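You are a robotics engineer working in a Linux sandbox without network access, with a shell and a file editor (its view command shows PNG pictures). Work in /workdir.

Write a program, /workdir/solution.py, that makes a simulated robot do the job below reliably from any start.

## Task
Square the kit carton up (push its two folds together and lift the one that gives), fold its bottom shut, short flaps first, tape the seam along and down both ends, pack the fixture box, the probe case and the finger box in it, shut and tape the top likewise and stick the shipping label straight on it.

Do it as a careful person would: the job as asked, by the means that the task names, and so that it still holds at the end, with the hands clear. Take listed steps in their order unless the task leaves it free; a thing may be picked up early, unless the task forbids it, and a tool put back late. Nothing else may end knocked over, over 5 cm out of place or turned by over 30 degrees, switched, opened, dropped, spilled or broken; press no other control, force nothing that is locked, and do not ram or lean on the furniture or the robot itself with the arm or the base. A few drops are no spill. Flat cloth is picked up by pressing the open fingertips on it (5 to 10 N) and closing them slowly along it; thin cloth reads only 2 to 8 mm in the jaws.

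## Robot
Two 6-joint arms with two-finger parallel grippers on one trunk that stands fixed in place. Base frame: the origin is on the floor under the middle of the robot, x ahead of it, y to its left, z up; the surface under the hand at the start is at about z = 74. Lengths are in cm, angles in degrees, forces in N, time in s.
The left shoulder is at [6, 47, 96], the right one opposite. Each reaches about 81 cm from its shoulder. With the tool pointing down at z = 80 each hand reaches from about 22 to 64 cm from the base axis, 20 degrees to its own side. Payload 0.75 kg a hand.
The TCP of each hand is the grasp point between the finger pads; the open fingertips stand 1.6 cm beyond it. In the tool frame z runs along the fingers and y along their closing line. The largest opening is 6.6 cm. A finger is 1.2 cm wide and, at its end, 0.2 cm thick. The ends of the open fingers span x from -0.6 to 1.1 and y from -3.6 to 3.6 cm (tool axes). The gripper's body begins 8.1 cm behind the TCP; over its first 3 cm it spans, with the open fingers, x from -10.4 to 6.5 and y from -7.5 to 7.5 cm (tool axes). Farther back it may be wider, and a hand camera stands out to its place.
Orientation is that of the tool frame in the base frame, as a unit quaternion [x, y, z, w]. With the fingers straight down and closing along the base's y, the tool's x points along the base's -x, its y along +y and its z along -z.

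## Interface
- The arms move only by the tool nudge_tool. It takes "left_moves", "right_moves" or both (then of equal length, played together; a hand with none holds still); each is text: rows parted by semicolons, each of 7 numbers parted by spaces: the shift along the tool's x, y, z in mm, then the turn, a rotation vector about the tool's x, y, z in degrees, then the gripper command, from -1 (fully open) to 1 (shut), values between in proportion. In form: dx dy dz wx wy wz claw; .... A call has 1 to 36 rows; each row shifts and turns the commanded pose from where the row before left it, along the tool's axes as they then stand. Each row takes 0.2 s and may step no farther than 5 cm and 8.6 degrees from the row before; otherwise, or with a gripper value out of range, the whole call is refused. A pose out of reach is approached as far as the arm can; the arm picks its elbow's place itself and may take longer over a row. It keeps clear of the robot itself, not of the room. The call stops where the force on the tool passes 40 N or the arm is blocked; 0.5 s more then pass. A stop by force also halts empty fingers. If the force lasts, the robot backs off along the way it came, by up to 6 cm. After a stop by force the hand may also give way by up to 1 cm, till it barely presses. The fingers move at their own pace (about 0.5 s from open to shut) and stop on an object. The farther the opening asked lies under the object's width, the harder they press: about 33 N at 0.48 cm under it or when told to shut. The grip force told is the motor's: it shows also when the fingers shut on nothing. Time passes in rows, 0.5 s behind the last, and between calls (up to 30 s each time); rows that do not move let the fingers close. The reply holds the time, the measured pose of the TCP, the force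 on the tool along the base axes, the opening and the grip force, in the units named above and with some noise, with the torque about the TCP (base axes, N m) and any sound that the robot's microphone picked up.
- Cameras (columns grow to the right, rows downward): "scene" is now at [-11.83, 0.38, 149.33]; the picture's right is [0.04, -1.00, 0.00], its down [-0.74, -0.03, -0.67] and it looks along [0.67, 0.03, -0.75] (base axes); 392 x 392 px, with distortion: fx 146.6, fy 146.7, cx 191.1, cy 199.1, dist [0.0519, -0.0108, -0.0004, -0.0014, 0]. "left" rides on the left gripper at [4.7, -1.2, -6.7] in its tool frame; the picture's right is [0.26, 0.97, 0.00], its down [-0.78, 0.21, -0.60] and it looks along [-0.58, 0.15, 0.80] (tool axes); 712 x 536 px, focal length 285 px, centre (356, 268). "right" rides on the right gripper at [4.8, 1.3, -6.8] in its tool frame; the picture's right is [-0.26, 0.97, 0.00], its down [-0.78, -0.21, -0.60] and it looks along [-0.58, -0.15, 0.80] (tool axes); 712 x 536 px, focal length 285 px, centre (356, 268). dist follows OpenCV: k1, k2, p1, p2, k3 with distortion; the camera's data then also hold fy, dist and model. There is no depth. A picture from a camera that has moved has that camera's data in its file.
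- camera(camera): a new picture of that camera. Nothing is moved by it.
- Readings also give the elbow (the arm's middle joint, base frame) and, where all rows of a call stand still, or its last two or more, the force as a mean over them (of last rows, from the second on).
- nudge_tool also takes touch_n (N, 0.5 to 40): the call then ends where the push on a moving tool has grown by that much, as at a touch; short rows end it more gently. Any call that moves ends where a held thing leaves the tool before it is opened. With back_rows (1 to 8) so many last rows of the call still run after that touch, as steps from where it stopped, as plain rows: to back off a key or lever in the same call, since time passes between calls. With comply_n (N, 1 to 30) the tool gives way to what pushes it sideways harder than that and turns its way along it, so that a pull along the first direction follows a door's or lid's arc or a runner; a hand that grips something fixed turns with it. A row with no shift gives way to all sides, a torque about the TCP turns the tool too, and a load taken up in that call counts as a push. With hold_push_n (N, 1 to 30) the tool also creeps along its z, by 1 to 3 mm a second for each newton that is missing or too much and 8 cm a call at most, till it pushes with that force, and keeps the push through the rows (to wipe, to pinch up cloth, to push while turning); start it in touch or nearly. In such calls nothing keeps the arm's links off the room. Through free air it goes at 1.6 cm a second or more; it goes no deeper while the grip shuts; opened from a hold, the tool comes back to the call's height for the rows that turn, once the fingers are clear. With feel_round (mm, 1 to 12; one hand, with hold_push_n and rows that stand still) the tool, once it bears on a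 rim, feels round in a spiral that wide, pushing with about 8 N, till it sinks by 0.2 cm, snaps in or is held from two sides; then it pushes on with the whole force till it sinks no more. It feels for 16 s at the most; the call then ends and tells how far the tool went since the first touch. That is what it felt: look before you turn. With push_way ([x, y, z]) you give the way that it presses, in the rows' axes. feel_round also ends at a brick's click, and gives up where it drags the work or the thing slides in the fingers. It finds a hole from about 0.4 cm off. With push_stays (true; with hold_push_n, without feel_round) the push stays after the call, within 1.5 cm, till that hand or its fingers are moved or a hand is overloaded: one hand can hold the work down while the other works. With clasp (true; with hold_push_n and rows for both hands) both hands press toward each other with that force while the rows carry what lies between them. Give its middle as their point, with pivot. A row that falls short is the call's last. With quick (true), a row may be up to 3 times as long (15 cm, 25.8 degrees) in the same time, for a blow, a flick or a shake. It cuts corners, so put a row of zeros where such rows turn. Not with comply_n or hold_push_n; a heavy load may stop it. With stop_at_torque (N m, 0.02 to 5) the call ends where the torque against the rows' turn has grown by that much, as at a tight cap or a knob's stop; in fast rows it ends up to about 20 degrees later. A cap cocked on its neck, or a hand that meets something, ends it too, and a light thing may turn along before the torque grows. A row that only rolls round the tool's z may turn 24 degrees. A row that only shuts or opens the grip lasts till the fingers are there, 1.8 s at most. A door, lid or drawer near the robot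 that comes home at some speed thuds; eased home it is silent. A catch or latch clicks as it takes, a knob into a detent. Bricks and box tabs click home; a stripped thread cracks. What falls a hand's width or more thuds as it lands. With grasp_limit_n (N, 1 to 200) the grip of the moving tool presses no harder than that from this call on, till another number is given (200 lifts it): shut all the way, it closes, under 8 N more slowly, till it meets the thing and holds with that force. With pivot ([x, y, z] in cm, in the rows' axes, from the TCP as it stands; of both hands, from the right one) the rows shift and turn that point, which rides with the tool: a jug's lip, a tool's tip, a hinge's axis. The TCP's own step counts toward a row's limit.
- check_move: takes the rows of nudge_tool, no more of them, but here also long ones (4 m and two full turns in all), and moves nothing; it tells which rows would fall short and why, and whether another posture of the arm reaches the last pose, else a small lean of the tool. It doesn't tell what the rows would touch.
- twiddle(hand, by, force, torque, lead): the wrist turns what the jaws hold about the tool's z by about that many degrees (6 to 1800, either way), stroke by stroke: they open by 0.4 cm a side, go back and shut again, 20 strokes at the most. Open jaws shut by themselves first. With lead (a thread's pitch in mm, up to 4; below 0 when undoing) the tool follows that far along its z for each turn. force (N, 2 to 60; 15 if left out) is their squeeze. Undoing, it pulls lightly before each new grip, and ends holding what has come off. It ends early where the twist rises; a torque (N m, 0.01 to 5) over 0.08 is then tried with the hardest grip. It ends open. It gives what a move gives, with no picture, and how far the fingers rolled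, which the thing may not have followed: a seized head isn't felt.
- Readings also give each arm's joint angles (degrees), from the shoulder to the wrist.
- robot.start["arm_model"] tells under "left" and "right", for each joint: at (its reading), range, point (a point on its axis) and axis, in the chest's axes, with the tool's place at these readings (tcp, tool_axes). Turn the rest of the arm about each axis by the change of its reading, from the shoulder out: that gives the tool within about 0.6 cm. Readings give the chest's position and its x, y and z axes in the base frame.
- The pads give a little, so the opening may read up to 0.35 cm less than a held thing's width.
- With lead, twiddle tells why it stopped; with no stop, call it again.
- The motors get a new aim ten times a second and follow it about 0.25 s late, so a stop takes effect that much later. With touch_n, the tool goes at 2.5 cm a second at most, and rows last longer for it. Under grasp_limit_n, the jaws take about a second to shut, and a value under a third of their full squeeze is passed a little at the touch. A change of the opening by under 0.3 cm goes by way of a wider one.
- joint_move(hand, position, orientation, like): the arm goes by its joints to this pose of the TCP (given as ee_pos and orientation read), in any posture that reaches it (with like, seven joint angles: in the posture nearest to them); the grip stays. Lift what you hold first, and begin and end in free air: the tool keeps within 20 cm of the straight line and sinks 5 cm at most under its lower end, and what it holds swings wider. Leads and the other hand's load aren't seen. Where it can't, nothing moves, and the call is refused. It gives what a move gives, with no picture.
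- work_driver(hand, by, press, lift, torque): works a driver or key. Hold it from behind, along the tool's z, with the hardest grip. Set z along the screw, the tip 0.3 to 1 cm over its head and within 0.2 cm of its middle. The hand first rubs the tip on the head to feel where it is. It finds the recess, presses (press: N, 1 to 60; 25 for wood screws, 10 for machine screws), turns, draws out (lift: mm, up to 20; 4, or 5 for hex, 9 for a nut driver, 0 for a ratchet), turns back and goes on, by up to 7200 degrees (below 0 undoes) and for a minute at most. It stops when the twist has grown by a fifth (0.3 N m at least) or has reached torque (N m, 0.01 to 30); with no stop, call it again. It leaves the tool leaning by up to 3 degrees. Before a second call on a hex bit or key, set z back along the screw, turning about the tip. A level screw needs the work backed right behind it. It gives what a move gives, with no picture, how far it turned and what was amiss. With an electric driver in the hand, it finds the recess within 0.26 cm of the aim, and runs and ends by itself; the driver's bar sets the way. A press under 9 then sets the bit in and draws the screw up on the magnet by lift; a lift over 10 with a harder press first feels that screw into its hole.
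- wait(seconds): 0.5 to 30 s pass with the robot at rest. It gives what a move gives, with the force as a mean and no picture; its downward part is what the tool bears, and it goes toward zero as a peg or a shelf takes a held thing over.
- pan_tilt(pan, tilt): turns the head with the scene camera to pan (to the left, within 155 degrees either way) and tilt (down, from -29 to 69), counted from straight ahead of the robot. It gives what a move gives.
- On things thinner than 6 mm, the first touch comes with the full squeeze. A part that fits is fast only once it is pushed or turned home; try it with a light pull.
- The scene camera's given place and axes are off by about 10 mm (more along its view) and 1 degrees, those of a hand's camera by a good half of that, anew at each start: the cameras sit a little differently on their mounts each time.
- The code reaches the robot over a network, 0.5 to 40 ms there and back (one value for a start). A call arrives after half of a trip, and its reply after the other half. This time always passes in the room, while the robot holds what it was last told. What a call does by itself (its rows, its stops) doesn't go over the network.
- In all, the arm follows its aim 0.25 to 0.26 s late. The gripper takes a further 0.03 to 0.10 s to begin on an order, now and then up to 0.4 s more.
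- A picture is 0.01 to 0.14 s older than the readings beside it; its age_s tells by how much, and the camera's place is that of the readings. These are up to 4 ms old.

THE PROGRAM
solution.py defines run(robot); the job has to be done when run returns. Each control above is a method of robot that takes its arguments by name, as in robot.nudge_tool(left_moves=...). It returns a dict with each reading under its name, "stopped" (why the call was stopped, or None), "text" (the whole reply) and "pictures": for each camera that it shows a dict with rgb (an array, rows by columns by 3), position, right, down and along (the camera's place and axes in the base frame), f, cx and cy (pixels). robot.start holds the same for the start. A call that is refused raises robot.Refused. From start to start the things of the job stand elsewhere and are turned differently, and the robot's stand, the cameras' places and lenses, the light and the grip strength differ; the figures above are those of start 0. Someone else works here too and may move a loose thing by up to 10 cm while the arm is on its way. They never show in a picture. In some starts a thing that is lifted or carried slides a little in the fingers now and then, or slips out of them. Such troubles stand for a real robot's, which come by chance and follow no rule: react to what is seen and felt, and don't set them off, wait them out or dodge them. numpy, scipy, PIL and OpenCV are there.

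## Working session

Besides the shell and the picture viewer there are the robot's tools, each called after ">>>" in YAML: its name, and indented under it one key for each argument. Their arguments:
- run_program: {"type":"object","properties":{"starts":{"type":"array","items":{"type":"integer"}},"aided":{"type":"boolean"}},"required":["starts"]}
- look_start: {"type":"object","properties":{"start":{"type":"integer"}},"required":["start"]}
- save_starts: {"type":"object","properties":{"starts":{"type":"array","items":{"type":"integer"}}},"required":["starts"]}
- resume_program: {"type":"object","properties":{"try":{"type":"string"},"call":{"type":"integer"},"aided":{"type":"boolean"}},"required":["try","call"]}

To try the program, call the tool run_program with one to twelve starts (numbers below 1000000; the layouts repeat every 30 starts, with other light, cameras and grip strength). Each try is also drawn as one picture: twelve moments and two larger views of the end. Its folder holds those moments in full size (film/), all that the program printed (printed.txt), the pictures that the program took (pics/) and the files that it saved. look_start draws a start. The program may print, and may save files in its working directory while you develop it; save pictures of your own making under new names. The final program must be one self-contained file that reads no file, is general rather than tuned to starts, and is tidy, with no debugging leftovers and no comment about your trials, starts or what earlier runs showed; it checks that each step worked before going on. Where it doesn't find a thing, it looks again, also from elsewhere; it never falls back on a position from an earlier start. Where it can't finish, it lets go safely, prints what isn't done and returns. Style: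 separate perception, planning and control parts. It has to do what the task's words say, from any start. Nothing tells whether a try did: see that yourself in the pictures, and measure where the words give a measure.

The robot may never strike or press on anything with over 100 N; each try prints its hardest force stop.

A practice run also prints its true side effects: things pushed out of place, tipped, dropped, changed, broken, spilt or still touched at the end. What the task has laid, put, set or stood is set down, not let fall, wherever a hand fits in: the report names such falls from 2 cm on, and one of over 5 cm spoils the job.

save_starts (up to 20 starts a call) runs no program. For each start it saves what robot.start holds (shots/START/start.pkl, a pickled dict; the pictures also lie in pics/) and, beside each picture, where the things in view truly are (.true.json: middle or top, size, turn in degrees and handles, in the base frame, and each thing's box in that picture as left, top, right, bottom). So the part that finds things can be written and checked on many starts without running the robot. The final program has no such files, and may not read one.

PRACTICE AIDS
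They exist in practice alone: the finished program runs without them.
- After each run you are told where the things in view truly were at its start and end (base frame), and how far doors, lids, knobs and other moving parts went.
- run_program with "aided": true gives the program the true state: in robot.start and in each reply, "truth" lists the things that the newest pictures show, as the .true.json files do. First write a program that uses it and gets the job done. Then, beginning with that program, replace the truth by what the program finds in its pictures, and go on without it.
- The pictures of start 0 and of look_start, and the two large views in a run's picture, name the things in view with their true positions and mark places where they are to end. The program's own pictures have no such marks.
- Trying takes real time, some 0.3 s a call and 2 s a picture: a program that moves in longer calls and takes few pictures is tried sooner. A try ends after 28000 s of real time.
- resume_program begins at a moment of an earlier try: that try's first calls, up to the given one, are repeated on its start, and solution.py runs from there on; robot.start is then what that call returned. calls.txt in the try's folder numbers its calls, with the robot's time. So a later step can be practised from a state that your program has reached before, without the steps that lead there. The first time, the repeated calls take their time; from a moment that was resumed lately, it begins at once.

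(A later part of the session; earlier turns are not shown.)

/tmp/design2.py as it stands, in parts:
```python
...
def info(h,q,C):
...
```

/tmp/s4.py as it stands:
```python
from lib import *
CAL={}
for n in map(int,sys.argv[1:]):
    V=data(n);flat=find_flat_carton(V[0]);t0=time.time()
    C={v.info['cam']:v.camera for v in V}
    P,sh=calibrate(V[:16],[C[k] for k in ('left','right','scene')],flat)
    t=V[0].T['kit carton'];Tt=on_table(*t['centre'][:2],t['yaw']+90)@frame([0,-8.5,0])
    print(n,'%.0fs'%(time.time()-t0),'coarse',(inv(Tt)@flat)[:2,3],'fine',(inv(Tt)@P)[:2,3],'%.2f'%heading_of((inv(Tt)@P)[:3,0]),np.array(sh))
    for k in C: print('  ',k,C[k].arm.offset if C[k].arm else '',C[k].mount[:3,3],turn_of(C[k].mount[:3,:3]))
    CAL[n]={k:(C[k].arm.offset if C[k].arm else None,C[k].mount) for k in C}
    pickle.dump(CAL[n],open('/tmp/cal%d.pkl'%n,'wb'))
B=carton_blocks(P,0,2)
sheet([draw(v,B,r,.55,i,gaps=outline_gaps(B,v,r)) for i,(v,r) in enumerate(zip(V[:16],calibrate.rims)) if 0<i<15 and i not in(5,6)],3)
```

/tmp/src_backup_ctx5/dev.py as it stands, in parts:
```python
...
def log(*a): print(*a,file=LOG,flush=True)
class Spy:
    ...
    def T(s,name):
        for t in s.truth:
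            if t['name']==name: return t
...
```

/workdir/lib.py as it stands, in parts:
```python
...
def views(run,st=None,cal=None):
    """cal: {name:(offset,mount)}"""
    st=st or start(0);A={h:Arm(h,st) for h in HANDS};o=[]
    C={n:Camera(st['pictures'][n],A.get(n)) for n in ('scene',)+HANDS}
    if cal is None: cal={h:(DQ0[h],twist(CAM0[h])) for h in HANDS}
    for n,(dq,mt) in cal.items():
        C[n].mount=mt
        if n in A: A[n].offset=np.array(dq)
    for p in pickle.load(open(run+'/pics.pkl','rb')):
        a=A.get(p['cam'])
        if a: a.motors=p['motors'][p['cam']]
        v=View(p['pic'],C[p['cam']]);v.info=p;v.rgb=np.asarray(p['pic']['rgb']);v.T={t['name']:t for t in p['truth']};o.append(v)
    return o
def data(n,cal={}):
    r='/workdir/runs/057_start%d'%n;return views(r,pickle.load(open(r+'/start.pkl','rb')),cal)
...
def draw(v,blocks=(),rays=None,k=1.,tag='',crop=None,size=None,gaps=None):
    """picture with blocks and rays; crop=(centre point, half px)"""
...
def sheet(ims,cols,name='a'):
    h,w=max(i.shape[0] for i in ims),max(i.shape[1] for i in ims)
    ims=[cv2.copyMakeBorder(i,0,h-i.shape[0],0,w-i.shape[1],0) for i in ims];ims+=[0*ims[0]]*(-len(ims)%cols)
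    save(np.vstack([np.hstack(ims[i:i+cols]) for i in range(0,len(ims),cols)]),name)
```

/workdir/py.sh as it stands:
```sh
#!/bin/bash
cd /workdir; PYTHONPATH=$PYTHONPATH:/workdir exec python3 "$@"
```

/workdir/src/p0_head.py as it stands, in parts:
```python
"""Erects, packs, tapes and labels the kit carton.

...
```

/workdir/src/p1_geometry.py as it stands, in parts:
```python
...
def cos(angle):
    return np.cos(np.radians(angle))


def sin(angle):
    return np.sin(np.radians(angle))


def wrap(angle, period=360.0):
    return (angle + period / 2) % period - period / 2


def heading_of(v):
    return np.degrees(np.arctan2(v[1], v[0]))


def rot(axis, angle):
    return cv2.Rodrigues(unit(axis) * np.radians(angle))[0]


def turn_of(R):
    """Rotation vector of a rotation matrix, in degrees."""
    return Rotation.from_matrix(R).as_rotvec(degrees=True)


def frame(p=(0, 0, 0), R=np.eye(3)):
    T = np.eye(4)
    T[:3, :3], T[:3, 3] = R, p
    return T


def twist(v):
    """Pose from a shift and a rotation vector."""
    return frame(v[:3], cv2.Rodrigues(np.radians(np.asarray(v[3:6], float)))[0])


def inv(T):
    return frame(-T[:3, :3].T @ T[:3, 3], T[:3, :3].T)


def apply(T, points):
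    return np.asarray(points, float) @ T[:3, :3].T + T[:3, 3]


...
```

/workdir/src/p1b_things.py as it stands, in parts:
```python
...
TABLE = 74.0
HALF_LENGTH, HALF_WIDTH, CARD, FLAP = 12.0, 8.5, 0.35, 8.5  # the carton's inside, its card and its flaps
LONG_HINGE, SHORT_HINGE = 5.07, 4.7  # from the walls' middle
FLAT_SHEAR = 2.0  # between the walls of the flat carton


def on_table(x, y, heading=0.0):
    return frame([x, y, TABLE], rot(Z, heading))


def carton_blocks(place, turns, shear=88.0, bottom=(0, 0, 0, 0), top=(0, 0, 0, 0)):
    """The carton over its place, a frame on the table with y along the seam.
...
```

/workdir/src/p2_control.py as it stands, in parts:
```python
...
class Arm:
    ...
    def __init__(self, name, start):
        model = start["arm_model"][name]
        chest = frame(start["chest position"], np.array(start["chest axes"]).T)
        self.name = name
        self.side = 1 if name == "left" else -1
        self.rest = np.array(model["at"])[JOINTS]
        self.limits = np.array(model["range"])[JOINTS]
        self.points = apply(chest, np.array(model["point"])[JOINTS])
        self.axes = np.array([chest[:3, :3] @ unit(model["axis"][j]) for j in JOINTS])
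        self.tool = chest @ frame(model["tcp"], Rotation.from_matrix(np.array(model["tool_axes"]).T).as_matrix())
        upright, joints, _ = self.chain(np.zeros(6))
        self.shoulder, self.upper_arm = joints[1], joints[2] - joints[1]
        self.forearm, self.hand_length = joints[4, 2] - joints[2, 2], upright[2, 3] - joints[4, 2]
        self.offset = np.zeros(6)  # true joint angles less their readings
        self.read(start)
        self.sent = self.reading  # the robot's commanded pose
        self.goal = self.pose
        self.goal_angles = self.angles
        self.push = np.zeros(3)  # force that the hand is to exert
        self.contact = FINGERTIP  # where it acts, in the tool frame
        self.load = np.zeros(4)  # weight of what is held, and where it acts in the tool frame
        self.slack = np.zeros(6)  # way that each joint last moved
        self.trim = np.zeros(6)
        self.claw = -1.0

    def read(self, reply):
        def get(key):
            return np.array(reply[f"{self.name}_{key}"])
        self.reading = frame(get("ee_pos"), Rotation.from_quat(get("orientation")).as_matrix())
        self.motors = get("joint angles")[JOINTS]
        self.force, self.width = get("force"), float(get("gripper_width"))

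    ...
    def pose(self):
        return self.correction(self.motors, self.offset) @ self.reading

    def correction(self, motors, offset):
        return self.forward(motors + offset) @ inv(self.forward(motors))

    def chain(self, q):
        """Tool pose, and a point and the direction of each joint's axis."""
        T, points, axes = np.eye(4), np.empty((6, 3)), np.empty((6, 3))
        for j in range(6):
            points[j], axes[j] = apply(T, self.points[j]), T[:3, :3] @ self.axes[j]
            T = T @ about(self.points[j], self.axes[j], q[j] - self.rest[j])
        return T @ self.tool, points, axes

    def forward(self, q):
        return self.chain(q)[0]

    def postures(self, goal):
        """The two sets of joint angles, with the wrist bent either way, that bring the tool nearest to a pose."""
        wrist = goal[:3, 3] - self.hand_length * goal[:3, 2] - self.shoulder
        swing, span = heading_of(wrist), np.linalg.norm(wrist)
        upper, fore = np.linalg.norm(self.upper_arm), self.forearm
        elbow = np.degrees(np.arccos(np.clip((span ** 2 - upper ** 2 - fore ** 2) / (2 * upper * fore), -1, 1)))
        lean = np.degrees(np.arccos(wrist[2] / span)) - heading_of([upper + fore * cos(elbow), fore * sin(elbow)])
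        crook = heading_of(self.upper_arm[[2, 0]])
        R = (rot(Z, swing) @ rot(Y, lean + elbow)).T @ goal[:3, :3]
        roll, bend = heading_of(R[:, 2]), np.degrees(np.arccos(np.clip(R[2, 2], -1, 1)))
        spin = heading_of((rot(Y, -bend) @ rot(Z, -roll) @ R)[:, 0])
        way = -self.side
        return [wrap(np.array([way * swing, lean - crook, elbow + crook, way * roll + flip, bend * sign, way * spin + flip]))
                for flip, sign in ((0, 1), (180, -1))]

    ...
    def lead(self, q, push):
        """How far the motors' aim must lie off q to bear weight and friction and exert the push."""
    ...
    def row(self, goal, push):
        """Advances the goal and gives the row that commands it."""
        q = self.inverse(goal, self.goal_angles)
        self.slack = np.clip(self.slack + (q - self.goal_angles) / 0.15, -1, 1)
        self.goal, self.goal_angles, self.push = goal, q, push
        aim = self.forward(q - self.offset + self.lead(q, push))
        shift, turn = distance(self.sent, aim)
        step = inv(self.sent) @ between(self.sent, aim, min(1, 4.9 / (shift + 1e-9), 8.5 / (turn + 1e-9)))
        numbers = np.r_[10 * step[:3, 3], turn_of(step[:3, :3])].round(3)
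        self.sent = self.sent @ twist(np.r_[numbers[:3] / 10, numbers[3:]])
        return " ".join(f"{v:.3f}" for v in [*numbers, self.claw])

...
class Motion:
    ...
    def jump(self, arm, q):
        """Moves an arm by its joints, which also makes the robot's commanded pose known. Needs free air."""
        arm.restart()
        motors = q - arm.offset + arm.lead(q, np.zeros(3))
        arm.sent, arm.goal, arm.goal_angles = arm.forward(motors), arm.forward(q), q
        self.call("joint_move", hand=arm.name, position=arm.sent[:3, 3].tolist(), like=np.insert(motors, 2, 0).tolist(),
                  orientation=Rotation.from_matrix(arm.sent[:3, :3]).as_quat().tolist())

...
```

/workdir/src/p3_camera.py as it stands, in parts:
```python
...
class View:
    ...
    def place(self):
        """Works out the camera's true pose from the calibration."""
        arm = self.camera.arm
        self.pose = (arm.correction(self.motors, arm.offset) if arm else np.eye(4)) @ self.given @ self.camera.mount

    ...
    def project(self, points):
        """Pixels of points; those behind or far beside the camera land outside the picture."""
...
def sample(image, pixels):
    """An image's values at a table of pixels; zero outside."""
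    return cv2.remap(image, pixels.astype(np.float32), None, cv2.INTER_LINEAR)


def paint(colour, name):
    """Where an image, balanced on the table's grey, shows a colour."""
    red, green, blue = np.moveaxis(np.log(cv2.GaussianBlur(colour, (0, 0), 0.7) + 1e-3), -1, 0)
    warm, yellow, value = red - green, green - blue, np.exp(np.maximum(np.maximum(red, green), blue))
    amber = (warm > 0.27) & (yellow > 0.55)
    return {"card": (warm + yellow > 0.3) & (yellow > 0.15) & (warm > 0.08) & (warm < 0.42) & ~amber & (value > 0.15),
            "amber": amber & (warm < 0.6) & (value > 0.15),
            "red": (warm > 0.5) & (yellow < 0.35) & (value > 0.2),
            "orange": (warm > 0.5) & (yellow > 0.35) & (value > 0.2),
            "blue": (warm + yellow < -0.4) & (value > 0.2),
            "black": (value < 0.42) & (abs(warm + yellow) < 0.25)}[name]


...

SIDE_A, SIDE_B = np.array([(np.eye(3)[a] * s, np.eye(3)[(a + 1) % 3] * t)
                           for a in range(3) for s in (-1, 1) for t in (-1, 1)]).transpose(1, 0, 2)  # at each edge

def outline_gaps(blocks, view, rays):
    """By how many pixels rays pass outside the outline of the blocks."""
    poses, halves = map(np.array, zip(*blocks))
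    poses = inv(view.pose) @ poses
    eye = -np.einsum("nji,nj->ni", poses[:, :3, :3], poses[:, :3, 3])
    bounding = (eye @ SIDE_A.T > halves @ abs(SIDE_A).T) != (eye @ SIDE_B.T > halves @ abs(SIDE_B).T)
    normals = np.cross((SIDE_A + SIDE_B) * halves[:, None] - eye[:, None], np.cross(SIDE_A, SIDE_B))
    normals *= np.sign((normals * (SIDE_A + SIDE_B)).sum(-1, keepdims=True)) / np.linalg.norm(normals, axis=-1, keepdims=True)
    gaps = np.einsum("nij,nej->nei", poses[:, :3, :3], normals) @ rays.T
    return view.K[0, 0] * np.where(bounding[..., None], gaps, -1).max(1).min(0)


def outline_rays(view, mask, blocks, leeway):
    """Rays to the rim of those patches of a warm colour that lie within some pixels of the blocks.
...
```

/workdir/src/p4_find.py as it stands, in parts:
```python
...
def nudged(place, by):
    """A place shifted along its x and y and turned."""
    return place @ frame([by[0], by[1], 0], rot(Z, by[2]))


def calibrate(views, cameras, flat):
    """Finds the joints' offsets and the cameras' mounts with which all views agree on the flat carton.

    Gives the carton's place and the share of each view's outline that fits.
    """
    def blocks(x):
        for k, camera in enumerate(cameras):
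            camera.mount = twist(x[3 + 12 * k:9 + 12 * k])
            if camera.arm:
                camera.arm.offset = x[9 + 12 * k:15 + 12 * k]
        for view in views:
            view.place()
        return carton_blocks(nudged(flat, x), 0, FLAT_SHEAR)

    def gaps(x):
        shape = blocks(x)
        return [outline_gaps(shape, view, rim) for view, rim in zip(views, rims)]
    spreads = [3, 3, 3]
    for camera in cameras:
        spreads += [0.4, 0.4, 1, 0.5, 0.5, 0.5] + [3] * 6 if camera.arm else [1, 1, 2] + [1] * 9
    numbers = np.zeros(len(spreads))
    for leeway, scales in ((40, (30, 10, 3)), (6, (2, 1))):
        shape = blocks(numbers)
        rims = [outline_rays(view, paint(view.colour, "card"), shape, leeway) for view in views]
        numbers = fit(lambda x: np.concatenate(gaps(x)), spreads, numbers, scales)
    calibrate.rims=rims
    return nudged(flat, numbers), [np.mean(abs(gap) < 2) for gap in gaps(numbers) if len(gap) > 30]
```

```bash
cd /workdir && cat > /tmp/s7.py <<'E'
from lib import *
for n in (0,1,14,22,24,26):
    cal=pickle.load(open('/tmp/cal%d.pkl'%n,'rb'));VV=[v for v in data(n,cal) if v.camera.arm];V=VV[:14]
    t=V[0].T['kit carton'];Tt=on_table(*t['centre'][:2],t['yaw']+90)@frame([0,-8.5,0]);B=carton_blocks(Tt,0,2)
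    C=[V[7].camera,V[0].camera];R=[outline_rays(v,paint(v.colour,'card'),B,15) for v in VV]
    x0=np.concatenate([np.zeros(3)]+[np.r_[c.mount[:3,3],turn_of(c.mount[:3,:3]),c.arm.offset] for c in C]+[np.zeros(15)])
    def g(x,V=V):
        for k,c in enumerate(C): c.mount=twist(x[3+12*k:9+12*k]);c.arm.offset=x[9+12*k:15+12*k]
        for v in V:
            v.place();k=C.index(v.camera);S=frame(v.camera.arm.shoulder);v.pose=S@twist(x[30+6*k:36+6*k])@inv(S)@v.pose
        B=carton_blocks(nudged(Tt,x)@twist([0,0,x[27],x[28],x[29],0]),0,2)
        return [outline_gaps(B,v,r) for i,(v,r) in enumerate(zip(V,R))]
    print(n)
    for s in ([.001]*15,[1]*3+[.001]*12,[.001]*3+[.3]*12,[.001]*3+[.001,.001,.001,.5,.5,.001]*2):
        x=fit(lambda x:np.concatenate(g(x)),[3]*3+([.4,.4,1,.5,.5,.5]+[3]*6)*2+s,x0,(5,2,1,1,1,.7));e=np.concatenate(g(x));H=[h for h in g(x,VV)[14:] if len(h)>15];h=np.concatenate(H)
        print('   cost %.0f'%np.log1p(e*e).sum(),'hold %.0f med %.2f'%(np.log1p(h*h).sum(),np.median(abs(h))),x[:3],x[27:][np.array(s)>.01])
E
./py.sh /tmp/s7.py
```

```text
0
   cost 468 hold 423 med 0.58 [-0.52  0.12 -0.11] []
   cost 435 hold 377 med 0.47 [-0.49  0.11 -0.12] [ 0.07  0.01 -0.3 ]
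   cost 347 hold 326 med 0.39 [-0.56  0.16 -0.05] [-0.01  0.11 -0.03 -0.18  0.27 -0.    0.01 -0.12  0.05  0.31 -0.06 -0.01]
   cost 375 hold 319 med 0.39 [-0.49  0.18 -0.04] [-0.09  0.31  0.28 -0.15]
1
   cost 789 hold 555 med 1.36 [ 0.72 -0.26 -0.48] []
   cost 619 hold 486 med 0.86 [ 0.79 -0.23 -0.44] [ 0.32 -0.21 -0.72]
   cost 605 hold 414 med 0.84 [ 0.63 -0.22 -0.5 ] [-0.02  0.01  0.09 -0.06  0.29 -0.02  0.02 -0.   -0.04  0.23  0.61 -0.01]
   cost 594 hold 397 med 0.79 [ 0.6  -0.25 -0.55] [-0.06  0.29  0.24  0.77]
14
   cost 839 hold 268 med 0.52 [-0.61  0.14 -0.17] []
   cost 739 hold 325 med 0.63 [-0.61  0.15 -0.25] [-0.19 -0.14  0.5 ]
   cost 664 hold 252 med 0.48 [-0.39  0.16 -0.24] [-0.02 -0.09 -0.14  0.09 -0.51 -0.01  0.02  0.09  0.17  0.24 -0.14 -0.01]
   cost 686 hold 291 med 0.49 [-0.4   0.21 -0.26] [ 0.08 -0.52  0.39 -0.28]
22
   cost 532 hold 499 med 0.95 [ 0.33 -0.01 -0.01] []
   cost 479 hold 381 med 0.69 [ 0.36 -0.01 -0.05] [ 0.22 -0.07 -0.28]
   cost 398 hold 369 med 0.74 [ 0.26  0.   -0.05] [-0.01  0.14 -0.2  -0.21  0.1  -0.    0.   -0.14 -0.07  0.34  0.18 -0.01]
   cost 444 hold 363 med 0.62 [ 0.31  0.02 -0.05] [-0.08  0.21  0.27  0.2 ]
24
   cost 482 hold 253 med 0.60 [-0.48 -0.04 -0.22] []
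   cost 463 hold 331 med 0.67 [-0.49 -0.03 -0.24] [-0.18 -0.04  0.03]
   cost 429 hold 252 med 0.54 [-0.48 -0.06 -0.28] [-0.01  0.01  0.02 -0.01 -0.19 -0.01  0.02 -0.01  0.26  0.14  0.19 -0.02]
   cost 458 hold 215 med 0.48 [-0.43 -0.04 -0.29] [ 0.03 -0.24  0.25  0.17]
26
   cost 438 hold 357 med 0.60 [-0.42  0.06  0.03] []
   cost 344 hold 380 med 0.71 [-0.44  0.02 -0.07] [ 0.04 -0.32  0.01]
   cost 247 hold 295 med 0.62 [-0.35 -0.02 -0.15] [ 0.   -0.08  0.09  0.01 -0.37 -0.    0.    0.08 -0.16  0.21  0.34  0.  ]
   cost 261 hold 291 med 0.58 [-0.4  -0.05 -0.21] [-0.1  -0.44  0.25  0.51]
```

```bash
cd /workdir && python3 - <<'E'
p='/workdir/src/p2_control.py';s=open(p).read()
s=s.replace("""        self.offset = np.zeros(6)  # true joint angles less their readings
""","""        self.offset = np.zeros(6)  # true joint angles less their readings
        self.lean = np.eye(4)  # how the whole arm stands off its given place
""")
s=s.replace("""        return self.correction(self.motors, self.offset) @ self.reading

    def correction(self, motors, offset):
        return self.forward(motors + offset) @ inv(self.forward(motors))
""","""        return self.correction(self.motors) @ self.reading

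    def correction(self, motors):
        \"\"\"The motion from a pose as read to the true pose.\"\"\"
        return self.forward(motors + self.offset) @ inv(self.chain(motors)[0])
""")
s=s.replace('''"""Tool pose, and a point and the direction of each joint's axis."""''','''"""Tool pose, and a point and the direction of each joint's axis, by the robot's own model."""''')
s=s.replace("        return self.chain(q)[0]\n","        return self.lean @ self.chain(q)[0]\n")
s=s.replace("""        wrist = goal[:3, 3] - self.hand_length * goal[:3, 2] - self.shoulder
        swing""","""        goal = inv(self.lean) @ goal
        wrist = goal[:3, 3] - self.hand_length * goal[:3, 2] - self.shoulder
        swing""")
s=s.replace("        lean = np.degrees(np.arccos(wrist[2]","        pitch = np.degrees(np.arccos(wrist[2]").replace("rot(Y, lean + elbow)","rot(Y, pitch + elbow)").replace("way * swing, lean - crook","way * swing, pitch - crook")
s=s.replace("aim = self.forward(q - self.offset + self.lead(q, push))","aim = self.chain(q - self.offset + self.lead(q, push))[0]")
s=s.replace("= arm.forward(motors), arm.forward(q), q","= arm.chain(motors)[0], arm.forward(q), q")
open(p,'w').write(s)
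p='/workdir/src/p3_camera.py';s=open(p).read()
s=s.replace("arm.correction(self.motors, arm.offset)","arm.correction(self.motors)");open(p,'w').write(s)
p='/workdir/src/p4_find.py';s=open(p).read()
a=s.index("    def blocks(x):");b=s.index("        for view in views:\n            view.place()")
s=s[:a]+"""    def blocks(x):
        for camera, own in zip(cameras, x[3:].reshape(-1, 14)):
            camera.mount = twist(own[:6])
            if camera.arm:
                foot = frame(camera.arm.shoulder)
                camera.arm.offset, camera.arm.lean = own[6:12], foot @ twist([0, 0, 0, *own[12:], 0]) @ inv(foot)
"""+s[b:]
s=s.replace("+ [3] * 6 if camera.arm else [1, 1, 2] + [1] * 9","+ [3] * 6 + [0.4] * 2 if camera.arm else [1, 1, 2] + [1] * 11")
open(p,'w').write(s)
s=open('/workdir/lib.py').read()
s=s.replace("for n,(dq,mt) in cal.items():","for n,(dq,mt,*ln) in cal.items():").replace("A[n].offset=np.array(dq)","A[n].offset=np.array(dq);A[n].lean=ln[0] if ln else np.eye(4)");open('/workdir/lib.py','w').write(s)
s=open('/tmp/s4.py').read().replace("None,C[k].mount)","None,C[k].mount,C[k].arm.lean if C[k].arm else None)").replace("    for k in C: print","    pickle.dump(inv(Tt@inv(P)),open('/tmp/shift%d.pkl'%n,'wb'))\n    for k in []: print");open('/tmp/s4.py','w').write(s)
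E
./py.sh /tmp/s4.py 0 1 14 22 24 26
cat > /tmp/s8.py <<'E'
from lib import *
ims=[]
for n in (0,1,14,22,24,26):
    V=data(n,pickle.load(open('/tmp/cal%d.pkl'%n,'rb')));S=pickle.load(open('/tmp/shift%d.pkl'%n,'rb'))
    T={}
    for v in V: T.update(v.T)
    if n==0: print([T[k] for k in ('shipping label','label feeder','red tape gun')])
    for i,name in ((16,'probe case'),(17,'probe case'),(18,'finger box'),(19,'finger box'),(20,'fixture box'),(21,'fixture box'),(22,'shipping label'),(24,'red tape gun')):
        t=T[name];F=S@frame(t['centre'],rot(Z,t['yaw']));v=V[i]
        ims.append(draw(v,[],crop=(F[:3,3],130),size=200))
sheet(ims,8)
E
./py.sh /tmp/s8.py
```

```text
0 8s coarse [-2.  -2.5] fine [-0.49  0.16] -0.06 [1.   1.   0.92 0.89 1.   1.   1.   1.   1.   1.   1.   0.99 1.   1.   1.   1.  ]
1 6s coarse [2.25 0.  ] fine [ 0.61 -0.24] -0.52 [1.   1.   0.88 0.91 1.   1.   1.   1.   1.   1.   1.   0.94 0.92 1.   1.   1.  ]
14 8s coarse [ 0.   -0.75] fine [-0.44  0.2 ] -0.24 [1.   1.   0.83 0.84 1.   1.   1.   1.   1.   1.   1.   1.   0.86 1.   0.98 1.  ]
22 6s coarse [ 0.25 -1.5 ] fine [0.31 0.01] -0.06 [1.   1.   0.98 0.91 0.97 1.   1.   0.94 1.   1.   1.   0.99 1.   1.   1.   1.  ]
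24 7s coarse [4.5 1. ] fine [-0.44 -0.04] -0.27 [1.   1.   0.81 0.79 0.99 1.   1.   1.   1.   1.   1.   0.98 1.   1.   0.98 1.  ]
26 6s coarse [2.5 0.5] fine [-0.4  -0.03] -0.17 [1.   1.   1.   1.   1.   1.   1.   0.99 1.   1.   0.97 0.96 1.   1.   1.   1.  ]
[{'name': 'shipping label', 'centre': [60.7, 31.7, 81.5], 'size': [7.6, 11.4, 0.0], 'yaw': -107.0, 'tilt': 0, 'foot_top_z': [81.4, 81.6]}, {'name': 'label feeder', 'centre': [63.2, 30.9, 77.7], 'size': [12.0, 11.8, 7.5], 'yaw': -107.0, 'tilt': 0, 'foot_top_z': [74.0, 81.5]}, {'name': 'red tape gun', 'centre': [51.6, -42.4, 76.9], 'size': [30.7, 12.5, 5.8], 'yaw': 26.0, 'tilt': 0, 'foot_top_z': [74.0, 79.8], 'handles': [[43.9, -48.0, 76.9]]}]
```

View /workdir/v/a.png

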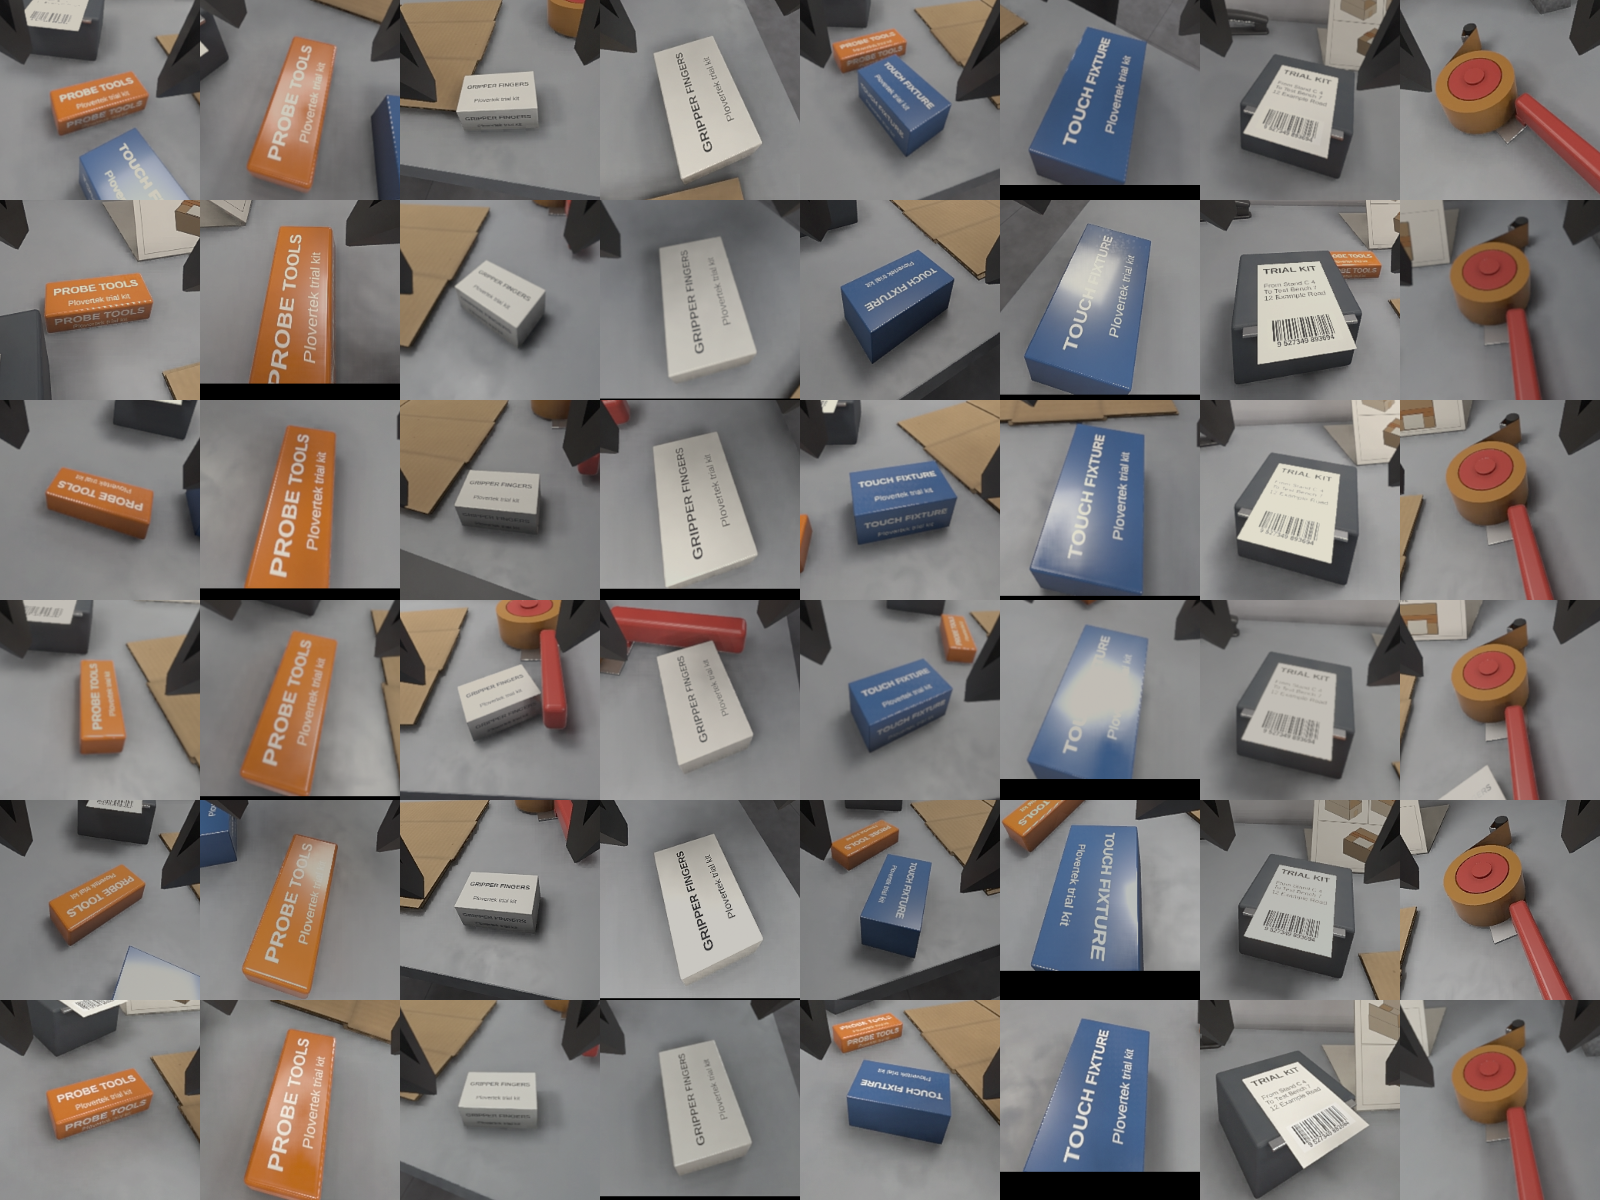

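```bash
cd /workdir && cat >> src/p1b_things.py <<'E'
class Thing:
    """A loose thing as the cameras know it: a block whose edges show, and spots that have a colour."""

    def __init__(self, name, size, colour, height=None, middle=(0, 0, 0), spots=()):
        self.name, self.size = name, np.array(size, float)
        self.height = TABLE + (size[2] / 2 if height is None else height)  # of its frame, where it lies
        self.block = frame(middle), self.size / 2
        top = np.add(middle, self.size * [[x, y, 0.5] for x in (-0.38, -0.13, 0.13, 0.38) for y in (-0.35, 0, 0.35)])
        self.spots = [(colour, top), *spots]


def ring(middle, radius):
    return np.add(middle, [[radius * cos(angle), radius * sin(angle), 0] for angle in range(0, 360, 45)])


# The gun's frame has x toward the nose and z along the roll's axle; the label's has x toward its feeder.
GUN = Thing("tape gun", (12.7, 2, 3), "red", 2.9, (-8.95, -1.65, 0),
            [("red", ring((3.3, 0.8, 2.6), 2.4)), ("amber", ring((3.3, 0.8, 2.4), 4.7))])
LABEL = Thing("shipping label", (11.4, 7.6, 0), "white", 7.5)
PROBE_CASE = Thing("probe case", (10.5, 4.2, 2.8), "orange")
FINGER_BOX = Thing("finger box", (8, 5, 3.4), "white")
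FIXTURE_BOX = Thing("fixture box", (9.5, 5.5, 4.5), "blue")


E
python3 - <<'E'
p='/workdir/src/p3_camera.py';s=open(p).read()
s=s.replace('''    return {"card"''','''    if name == "white":
        around = np.where(value < 0.5, 1, value)[::6, ::6]
        around = cv2.medianBlur((100 * around.clip(0, 2.5)).astype(np.uint8), 2 * (len(value) ** 2 // 20000) + 1) / 100
        return (value > 1.1 * cv2.resize(around, value.shape[::-1])) & (abs(warm + yellow) < 0.3)
    return {"card"''')
s+='''def likeness(view, thing, poses, blur):
    """How well the picture shows the thing in each of the poses: 0 for not at all, up to 1."""
    def pixels(points):
        return view.project(np.einsum("nij,kj->nki", poses[:, :3, :3], points) + poses[:, None, :3, 3])
    tint = np.ones(len(poses))
    for colour, spots in thing.spots:
        mask = cv2.GaussianBlur(paint(view.colour, colour).astype(np.float32), (0, 0), blur)
        tint *= np.concatenate([sample(mask, part).mean(1) for part in np.array_split(pixels(spots), len(poses) // 30000 + 1)])
    likely = np.argsort(-tint)[:12000]
    scores, poses, (middle, half) = np.zeros(len(poses)), poses[likely], thing.block
    eye = np.einsum("nji,nj->ni", poses[:, :3, :3], view.pose[:3, 3] - poses[:, :3, 3]) - middle[:3, 3]
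    facing = (eye @ SIDE_A.T > half @ abs(SIDE_A).T) | (eye @ SIDE_B.T > half @ abs(SIDE_B).T)
    first, last = (pixels(apply(middle, (SIDE_A + SIDE_B + end * np.cross(SIDE_A, SIDE_B)) * half)) for end in (-0.85, 0.85))
    length = np.linalg.norm(last - first, axis=-1) + 1e-6
    across = (blur * (last - first) @ [[0, 1], [-1, 0]] / length[..., None])[:, :, None]
    points = first[:, :, None] + np.linspace(0, 1, 6)[:, None] * (last - first)[:, :, None]
    image = np.log(cv2.GaussianBlur(view.colour, (0, 0), 0.6 * blur) + 0.25)
    inner, outer = (sample(image, (points + side * across).reshape(len(poses), -1, 2)) for side in (-1, 1))
    step = np.linalg.norm((inner - outer).reshape(len(poses), 12, 3, 2, 3).mean(3), axis=-1)
    weight = facing * np.minimum(length, 300)
    edges = ((step / (step + 0.12)).mean(2) * weight).sum(1) / weight.sum(1)
    scores[likely] = edges * np.minimum(1, tint[likely] ** (1 / len(thing.spots)) / 0.5)
    return scores


def search(view, thing, guess, spans, allowed=None):
    """The pose that fits best within the spans (a shift and a turn) of the guess, in its axes, and its likeness."""
    per_cm = view.K[0, 0] / np.linalg.norm(guess[:3, 3] - view.pose[:3, 3])
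    spans, step = np.array(spans, float), min(0.7, max(spans[:3]) / 6)
    sizes = np.repeat([1, 110 / thing.size[0]], 3)
    for _ in range(4):
        counts = np.ceil(spans / (step * sizes))
        grid = np.stack(np.meshgrid(*[np.linspace(-s, s, int(2 * n + 1)) for s, n in zip(spans, counts)]), -1).reshape(-1, 6)
        poses = np.tile(guess, (len(grid), 1, 1))
        poses[:, :3, 3] += grid[:, :3] @ guess[:3, :3].T
        poses[:, :3, :3] = guess[:3, :3] @ Rotation.from_rotvec(grid[:, 3:], degrees=True).as_matrix()
        poses = poses if allowed is None else poses[allowed(poses[:, :3, 3])]
        scores = likeness(view, thing, poses, max(1.0, 0.6 * step * per_cm))
        guess, spans, step = poses[scores.argmax()], np.minimum(spans, 2 * step * sizes), step / 2.2
    return guess, scores.max()


'''
open(p,'w').write(s)
E
cat > /tmp/s9.py <<'E'
from lib import *
ims=[];TH={'probe case':PROBE_CASE,'finger box':FINGER_BOX,'fixture box':FIXTURE_BOX,'shipping label':LABEL,'red tape gun':GUN}
rng=np.random.default_rng(0)
for n in (0,1,14,22,24,26):
    V=data(n,pickle.load(open('/tmp/cal%d.pkl'%n,'rb')));S=pickle.load(open('/tmp/shift%d.pkl'%n,'rb'))
    T={}
    for v in V: T.update(v.T)
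    for name,idx in zip(TH,((15,16,17),(15,18,19),(15,20,21),(15,22,23),(15,24,25))):
        t=T[name];F=S@frame(t['centre'],rot(Z,t['yaw']+90*(name[0]=='s')));th=TH[name];o='%2d %-6s'%(n,name[:6]);t0=time.time()
        for i in idx:
            v=V[i];side=-1 if name[:3] in('fin','red') else 1
            if i==15: P,s=search(v,th,frame([44,side*28,th.height]),[22,26,0,0,0,180 if th is GUN else 90])
            else:
                G=F@frame([*rng.uniform(-4,4,2),0]);G[2,3]=th.height;P,s=search(v,th,G,[12,12,0,0,0,180 if th is GUN else 90])
            E=inv(F)@P;o+=' | %5.2f %5.2f %5.1f s%.2f'%(*E[:2,3],wrap(heading_of(E[:3,0]),360 if th is GUN else 180),s)
        print(o,'%.1fs'%(time.time()-t0))
E
./py.sh /tmp/s9.py
```

```text
 0 probe  |  0.34 -1.10   3.2 s0.49 | -0.05 -0.04   0.7 s0.65 | -0.06 -0.15   0.0 s0.58 1.5s
 0 finger |  0.33  0.41  -4.3 s0.71 |  0.02 -0.06  -0.4 s0.73 | -0.09 -0.01   0.0 s0.74 1.2s
 0 fixtur |  0.01  0.08   0.3 s0.77 |  0.01  0.05   0.0 s0.72 |  0.07  0.02   0.0 s0.58 1.3s
 0 shippi | -0.28 -0.26   0.5 s0.89 | -0.25 -0.01   0.0 s0.89 | -0.37 -0.08   0.0 s0.88 1.4s
 0 red ta | -0.52  0.42   1.6 s0.76 |  0.03  0.05   0.0 s0.71 |  1.59 -0.01   0.0 s0.64 4.5s
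 1 probe  | -0.37 -2.20   9.6 s0.23 | -0.47 -0.19   1.3 s0.65 |  1.53 -0.28   0.1 s0.46 1.3s
 1 finger |  0.27 -0.39  -2.6 s0.75 |  0.03  0.02   0.0 s0.68 | -0.08 -0.08   0.0 s0.58 1.1s
 1 fixtur |  0.13  0.17  -1.4 s0.85 |  0.02 -0.13   0.0 s0.83 | -0.04 -0.04  -0.3 s0.57 1.3s
 1 shippi |  0.21  0.20  -0.2 s0.90 |  0.13  0.22   0.0 s0.92 | -0.13 -0.03   0.0 s0.92 1.3s
 1 red ta | -0.34 -0.26  -1.0 s0.77 |  1.70 -0.03   0.2 s0.58 |  1.67  0.09   1.0 s0.51 4.2s
14 probe  | -0.63  0.76  -1.1 s0.73 |  0.03  0.12  -1.2 s0.64 |  1.24 -0.14  -0.3 s0.46 1.3s
14 finger |  0.61 -0.19  -0.9 s0.73 |  0.15  0.02   1.3 s0.73 |  0.03  0.10   0.8 s0.69 1.1s
14 fixtur |  0.10 -0.20   2.0 s0.77 | -0.06 -0.01   0.0 s0.72 | -0.05  0.04   0.7 s0.57 1.2s
14 shippi | -0.25  0.01   0.3 s0.88 | -0.17  0.08   0.6 s0.90 | -0.29  0.08   0.0 s0.90 1.3s
14 red ta |  0.02 -0.13   0.7 s0.75 |  2.12 -0.02   0.0 s0.61 |  1.98  0.00   0.2 s0.61 4.1s
22 probe  | -2.24 -0.26   5.1 s0.15 |  0.09  0.10   0.0 s0.68 |  0.06  0.05   0.0 s0.60 1.2s
22 finger |  0.06 -0.11   1.3 s0.75 |  0.00 -0.01   1.3 s0.74 | -0.02 -0.02   0.8 s0.74 1.0s
22 fixtur | -0.16 -0.34   1.6 s0.83 | -0.06 -0.14   0.0 s0.70 | -0.22 -0.07   0.7 s0.28 1.2s
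22 shippi | -0.37 -0.07   0.5 s0.90 | -0.14  0.08   0.0 s0.87 | -0.33  0.01   0.0 s0.87 1.3s
22 red ta | -0.10 -0.24  -0.1 s0.77 |  2.30  0.02   0.5 s0.59 |  2.54 -0.16  -0.9 s0.63 4.2s
24 probe  |  0.32  2.50  -0.0 s0.49 | -0.01  0.04   1.3 s0.65 | -0.28 -0.04   0.6 s0.58 1.3s
24 finger |  0.33 -0.07  -3.8 s0.75 |  0.11 -0.12  -1.0 s0.72 | -0.03 -0.16   0.0 s0.62 1.1s
24 fixtur |  0.43  0.48   0.1 s0.84 |  0.03  0.04   0.0 s0.80 | -2.61 -0.03   0.7 s0.57 1.3s
24 shippi | -0.47 -0.07   2.0 s0.90 | -0.10  0.03   0.1 s0.91 | -0.21 -0.00   0.6 s0.90 1.3s
24 red ta |  0.19  0.10  -0.4 s0.79 |  0.47  0.06   0.0 s0.70 |  1.93 -0.09  -0.7 s0.68 4.3s
26 probe  |  0.29 -1.34  -1.3 s0.50 |  0.03 -0.40   0.6 s0.63 |  0.20 -0.05   0.8 s0.55 1.2s
26 finger |  0.20  0.50   1.0 s0.72 |  0.07  0.11   0.8 s0.67 |  0.08  0.06   0.0 s0.67 1.1s
26 fixtur | -0.17  0.29   1.2 s0.79 | -0.00  0.01   0.7 s0.75 |  1.95 -0.07   0.9 s0.43 1.1s
26 shippi | -0.58  0.34   0.6 s0.91 | -0.09  0.00   0.0 s0.90 | -0.25 -0.05   0.6 s0.92 1.2s
26 red ta | -0.32 -0.14  -0.3 s0.72 |  1.65  0.03   0.3 s0.62 |  2.09 -0.10  -0.3 s0.61 3.9s
```

```bash
cd /workdir && python3 - <<'E'
p='/workdir/src/p1b_things.py';s=open(p).read()
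s=s[:s.index('class Thing:')]
s=s.replace("LONG_HINGE, SHORT_HINGE = 5.07","LONG_HINGE, SHORT_HINGE = 5.07")
s=s.replace('''def on_table(''','''SIDE_A, SIDE_B = np.array([(np.eye(3)[a] * s, np.eye(3)[(a + 1) % 3] * t) for a in range(3) for s in (-1, 1)
                           for t in (-1, 1)]).transpose(1, 0, 2)  # the two faces that meet at each edge of a block


def on_table(''').replace("FLAT_SHEAR = 2.0  # between the walls of the flat carton\n\n\nSIDE_A","FLAT_SHEAR = 2.0  # between the walls of the flat carton\nSIDE_A")
s+='''def block_edges(size, middle=(0, 0, 0)):
    """Each edge as its two ends, short of the corners, and the normals of the two faces that meet there."""
    ends = [middle + (SIDE_A + SIDE_B + end * np.cross(SIDE_A, SIDE_B)) * size / 2 for end in (-0.85, 0.85)]
    return np.stack([*ends, SIDE_A, SIDE_B], 1)


def ring(middle, radius, first=0):
    return np.add(middle, [[radius * cos(angle), radius * sin(angle), 0] for angle in range(first, first + 360, 30)])


def rim_edges(middle, radius, face):
    return np.stack([ring(middle, radius, -10), ring(middle, radius, 10), ring((0, 0, 0), 1), np.tile(face, (12, 1))], 1)


class Thing:
    """A loose thing as the cameras know it: its edges, spots that have a colour, and its frame's height at rest."""

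    def __init__(self, name, size, colour, height=None, middle=(0, 0, 0)):
        self.name, self.size, self.colour = name, np.array(size, float), colour
        self.height = TABLE + (size[2] / 2 if height is None else height)
        self.edges = block_edges(self.size, middle)
        self.spots = {colour: middle + self.size * [[x, y, 0.5] for x in (-0.38, -0.13, 0.13, 0.38) for y in (-0.35, 0, 0.35)]}


PROBE_CASE = Thing("probe case", (10.5, 4.2, 2.8), "orange")
FINGER_BOX = Thing("finger box", (8, 5, 3.4), "white")
FIXTURE_BOX = Thing("fixture box", (9.5, 5.5, 4.5), "blue")
LABEL = Thing("shipping label", (11.4, 7.6, 0), "white", 7.5)  # x toward its feeder
GUN = Thing("tape gun", (12.7, 2, 3), "red", 2.9, (-8.95, -1.65, 0))  # its handle; x to the nose, z along the axle
GUN.edges = np.concatenate([GUN.edges] + [rim_edges((3.3, 0.8, 2.4 * side), 5.43, side * Z) for side in (1, -1)])
GUN.spots["amber"] = ring((3.3, 0.8, 2.3), 4.7)


'''
open(p,'w').write(s)
p='/workdir/src/p3_camera.py';s=open(p).read()
a=s.index("SIDE_A, SIDE_B =");s=s[:a]+s[s.index("def outline_gaps"):]
s=s.replace('"orange": (warm > 0.5) & (yellow > 0.35) & (value > 0.2)','"orange": (warm > 0.34) & (yellow > 0.2) & (value > 0.2)')
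a=s.index("def likeness");b=s.index("def search")
s=s[:a]+'''def likeness(view, thing, poses, blur):
    """How well the picture shows the thing in each of the poses: 0 for not at all, up to 1."""
    def pixels(points):
        return view.project(np.einsum("nij,kj->nki", poses[:, :3, :3], points) + poses[:, None, :3, 3])
    tint = np.ones(len(poses))
    for colour, spots in thing.spots.items():
        mask = cv2.GaussianBlur(paint(view.colour, colour).astype(np.float32), (0, 0), blur)
        shares = np.concatenate([sample(mask, part).mean(1) for part in np.array_split(pixels(spots), len(poses) // 30000 + 1)])
        tint *= np.minimum(1, shares / 0.5)
    likely = np.argsort(-tint)[:12000]
    scores, poses = np.zeros(len(poses)), poses[likely]
    eye = np.einsum("nji,nj->ni", poses[:, :3, :3], view.pose[:3, 3] - poses[:, :3, 3])
    facing = (np.einsum("nek,efk->nef", eye[:, None] - thing.edges[:, 0], thing.edges[:, 2:]) > 0).any(-1)
    first, last = pixels(thing.edges[:, 0])[:, :, None], pixels(thing.edges[:, 1])[:, :, None]
    length = np.linalg.norm(last - first, axis=-1, keepdims=True) + 1e-6
    points = first + np.linspace(0, 1, 6)[:, None] * (last - first)
    across = blur * (last - first) @ [[0, 1], [-1, 0]] / length
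    image = np.log(cv2.GaussianBlur(view.colour, (0, 0), 0.6 * blur) + 0.25)
    inner, outer = (sample(image, (points + side * across).reshape(len(poses), -1, 2)) for side in (-1, 1))
    change = (inner - outer) * (inner * outer != 0)
    change = np.linalg.norm(change.reshape(len(poses), -1, 3, 2, 3).mean(3), axis=-1)
    weights = facing * np.linalg.norm(thing.edges[:, 1] - thing.edges[:, 0], axis=1)
    scores[likely] = tint[likely] * ((change / (change + 0.12)).mean(2) * weights).sum(1) / weights.sum(1)
    return scores


'''+s[b:]
open(p,'w').write(s)
E
./py.sh /tmp/s9.py
```

```text
 0 probe  |  0.02 -0.25   2.6 s0.77 | -0.05 -0.04   0.7 s0.65 |  0.17 -0.09   0.6 s0.58 1.7s
 0 finger |  0.33  0.47  -5.9 s0.71 |  0.02 -0.06  -0.4 s0.74 | -0.04 -0.01   0.0 s0.72 1.4s
 0 fixtur |  0.01  0.08   0.3 s0.77 |  0.01  0.05   0.0 s0.71 |  0.07  0.02   0.7 s0.53 1.4s
 0 shippi | -0.28 -0.26   0.5 s0.89 | -0.19 -0.01   0.0 s0.89 | -0.37 -0.08   0.0 s0.88 1.5s
 0 red ta | -0.83  0.87   4.6 s0.41 |  0.18  0.11   0.5 s0.69 |  0.32  0.10   0.6 s0.55 5.7s
 1 probe  |  0.16  0.32   0.6 s0.79 | -0.44 -0.19   1.3 s0.64 | -0.50 -0.23   2.3 s0.42 1.4s
 1 finger |  0.26 -0.31  -2.3 s0.74 |  0.03  0.02   0.0 s0.68 |  0.04 -0.08   0.0 s0.52 1.3s
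 1 fixtur |  0.17  0.16  -0.8 s0.85 |  0.02 -0.13   0.0 s0.83 | -0.04 -0.04  -0.3 s0.55 1.4s
 1 shippi |  0.21  0.20  -0.2 s0.90 |  0.13  0.22   0.0 s0.91 | -0.13 -0.03   0.0 s0.92 1.5s
 1 red ta | -0.68  0.25   1.3 s0.56 |  0.20  0.06   1.1 s0.55 |  0.35  0.04   0.6 s0.55 5.3s
14 probe  | -0.04  0.32  -1.2 s0.77 |  0.03  0.12  -1.2 s0.63 |  2.89 -0.09   0.3 s0.52 1.3s
14 finger |  0.61 -0.19  -0.9 s0.73 |  0.15  0.02   1.3 s0.73 |  0.02  0.10   0.0 s0.62 1.2s
14 fixtur |  0.10 -0.20   2.0 s0.77 | -0.05 -0.01   0.7 s0.72 |  0.68  0.04   0.7 s0.48 1.2s
14 shippi | -0.25  0.01   0.3 s0.88 | -0.17  0.08   0.0 s0.90 | -0.29  0.08   0.0 s0.90 1.4s
14 red ta |  0.14 -0.30  -0.3 s0.75 |  0.33  0.10   0.6 s0.61 |  0.33  0.14   1.1 s0.58 5.3s
22 probe  | -0.36 -0.00   1.2 s0.75 |  0.09  0.10   0.0 s0.67 |  0.31  0.05  -0.6 s0.54 1.3s
22 finger |  0.09 -0.11   1.3 s0.75 |  0.00 -0.01   1.3 s0.74 | -0.02 -0.02   0.8 s0.71 1.3s
22 fixtur | -0.16 -0.40   1.6 s0.83 | -0.06 -0.14   0.0 s0.70 | -0.04 -0.20   1.5 s0.25 1.3s
22 shippi | -0.37 -0.01  -0.1 s0.89 | -0.14  0.08   0.0 s0.86 | -0.33  0.01   0.0 s0.87 1.5s
22 red ta |  0.15 -0.08   1.3 s0.76 |  0.35  0.15   1.1 s0.60 |  0.43  0.14   1.1 s0.58 5.0s
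24 probe  |  0.30  0.44   1.2 s0.82 | -0.01  0.04   1.3 s0.65 |  0.24 -0.02   0.3 s0.64 1.3s
24 finger |  0.33 -0.07  -3.8 s0.75 |  0.11 -0.12  -1.0 s0.72 | -0.05 -0.16  -0.8 s0.57 1.2s
24 fixtur |  0.44  0.43   0.5 s0.83 |  0.03  0.04   0.0 s0.80 | -2.22 -0.03   1.3 s0.59 1.3s
24 shippi | -0.51 -0.06   2.0 s0.90 | -0.10  0.03   0.1 s0.91 | -0.21 -0.00   0.6 s0.90 1.4s
24 red ta |  0.52  0.25   0.7 s0.78 |  0.34  0.06   0.0 s0.71 |  0.33  0.07   0.0 s0.64 5.0s
26 probe  | -0.02 -0.23   2.1 s0.74 |  0.03 -0.40   0.6 s0.62 |  2.18 -0.02  -0.7 s0.55 1.4s
26 finger |  0.23  0.51   2.2 s0.72 |  0.07  0.11   0.8 s0.67 |  0.08  0.06   0.0 s0.62 1.1s
26 fixtur | -0.17  0.29   0.4 s0.79 | -0.00  0.01   0.7 s0.74 |  1.97 -0.10  -0.3 s0.40 1.2s
26 shippi | -0.58  0.34   0.6 s0.91 | -0.09  0.00   0.0 s0.90 | -0.25 -0.05   0.6 s0.92 1.3s
26 red ta | -0.59  0.66   4.2 s0.57 |  0.16  0.07   0.5 s0.59 |  0.38  0.08   0.5 s0.48 4.6s
```

```bash
cd /workdir && sed -i 's/(3.3, 0.8, 2.4 \* side)/(3.6, 0.9, 2.4 * side)/;s/ring((3.3, 0.8, 2.3), 4.7)/ring((3.6, 0.9, 2.3), 4.7)/' src/p1b_things.py && grep -n "!" runs/053_start0/log.txt | tail -8 | cut -c1-220; cat > /tmp/s10.py <<'E'
from lib import *
ims=[]
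for r,sel in (('041','l'),('054','lr'),('055','lr'),('050','lr')):
    V=[v for v in views('runs/%s_start0'%r) if v.info['cam'][0] in sel]
    print(r,[(v.info['n'],v.info['cam'][0]) for v in V])
    pick={'041':[0],'054':[0,1,2],'055':[-4,-3,-2],'050':[0,1]}[r]
    ims+=[draw(V[i],k=.6,tag='%s %d'%(r,V[i].info['n'])) for i in pick]
sheet(ims,3)
E
./py.sh /tmp/s10.py
```

```text
32:   #265 ! heard: rip, rip, rip, rip
35:   #267 ! heard: rip
37:   #268 ! heard: rip
40:   #269 ! heard: snap, rip, snap
42:   #270 ! right hand out of reach, approached as far as the arm can: row 3 (row 3: joint 2 at its end (1 is at the shoulder); short by 0.9 cm and 0.0 degrees)
44:   #271 ! heard: rip
45:   #271 ! stopped in row 3 (right hand): the force on the tool passed its limit at 40 N (the readings are from after the stop); the commanded pose is now the measured one
48:   #273 ! heard: snap
041 [(86, 'l'), (96, 'l')]
054 [(256, 'l'), (295, 'l'), (296, 'r'), (302, 'l'), (308, 'l'), (313, 'l'), (318, 'l')]
055 [(303, 'l'), (305, 'l'), (306, 'r'), (308, 'l'), (309, 'r'), (311, 'r'), (313, 'r'), (315, 'r'), (317, 'r'), (319, 'r'), (320, 'l'), (327, 'l'), (328, 'r')]
050 [(114, 'l'), (115, 'r')]
```

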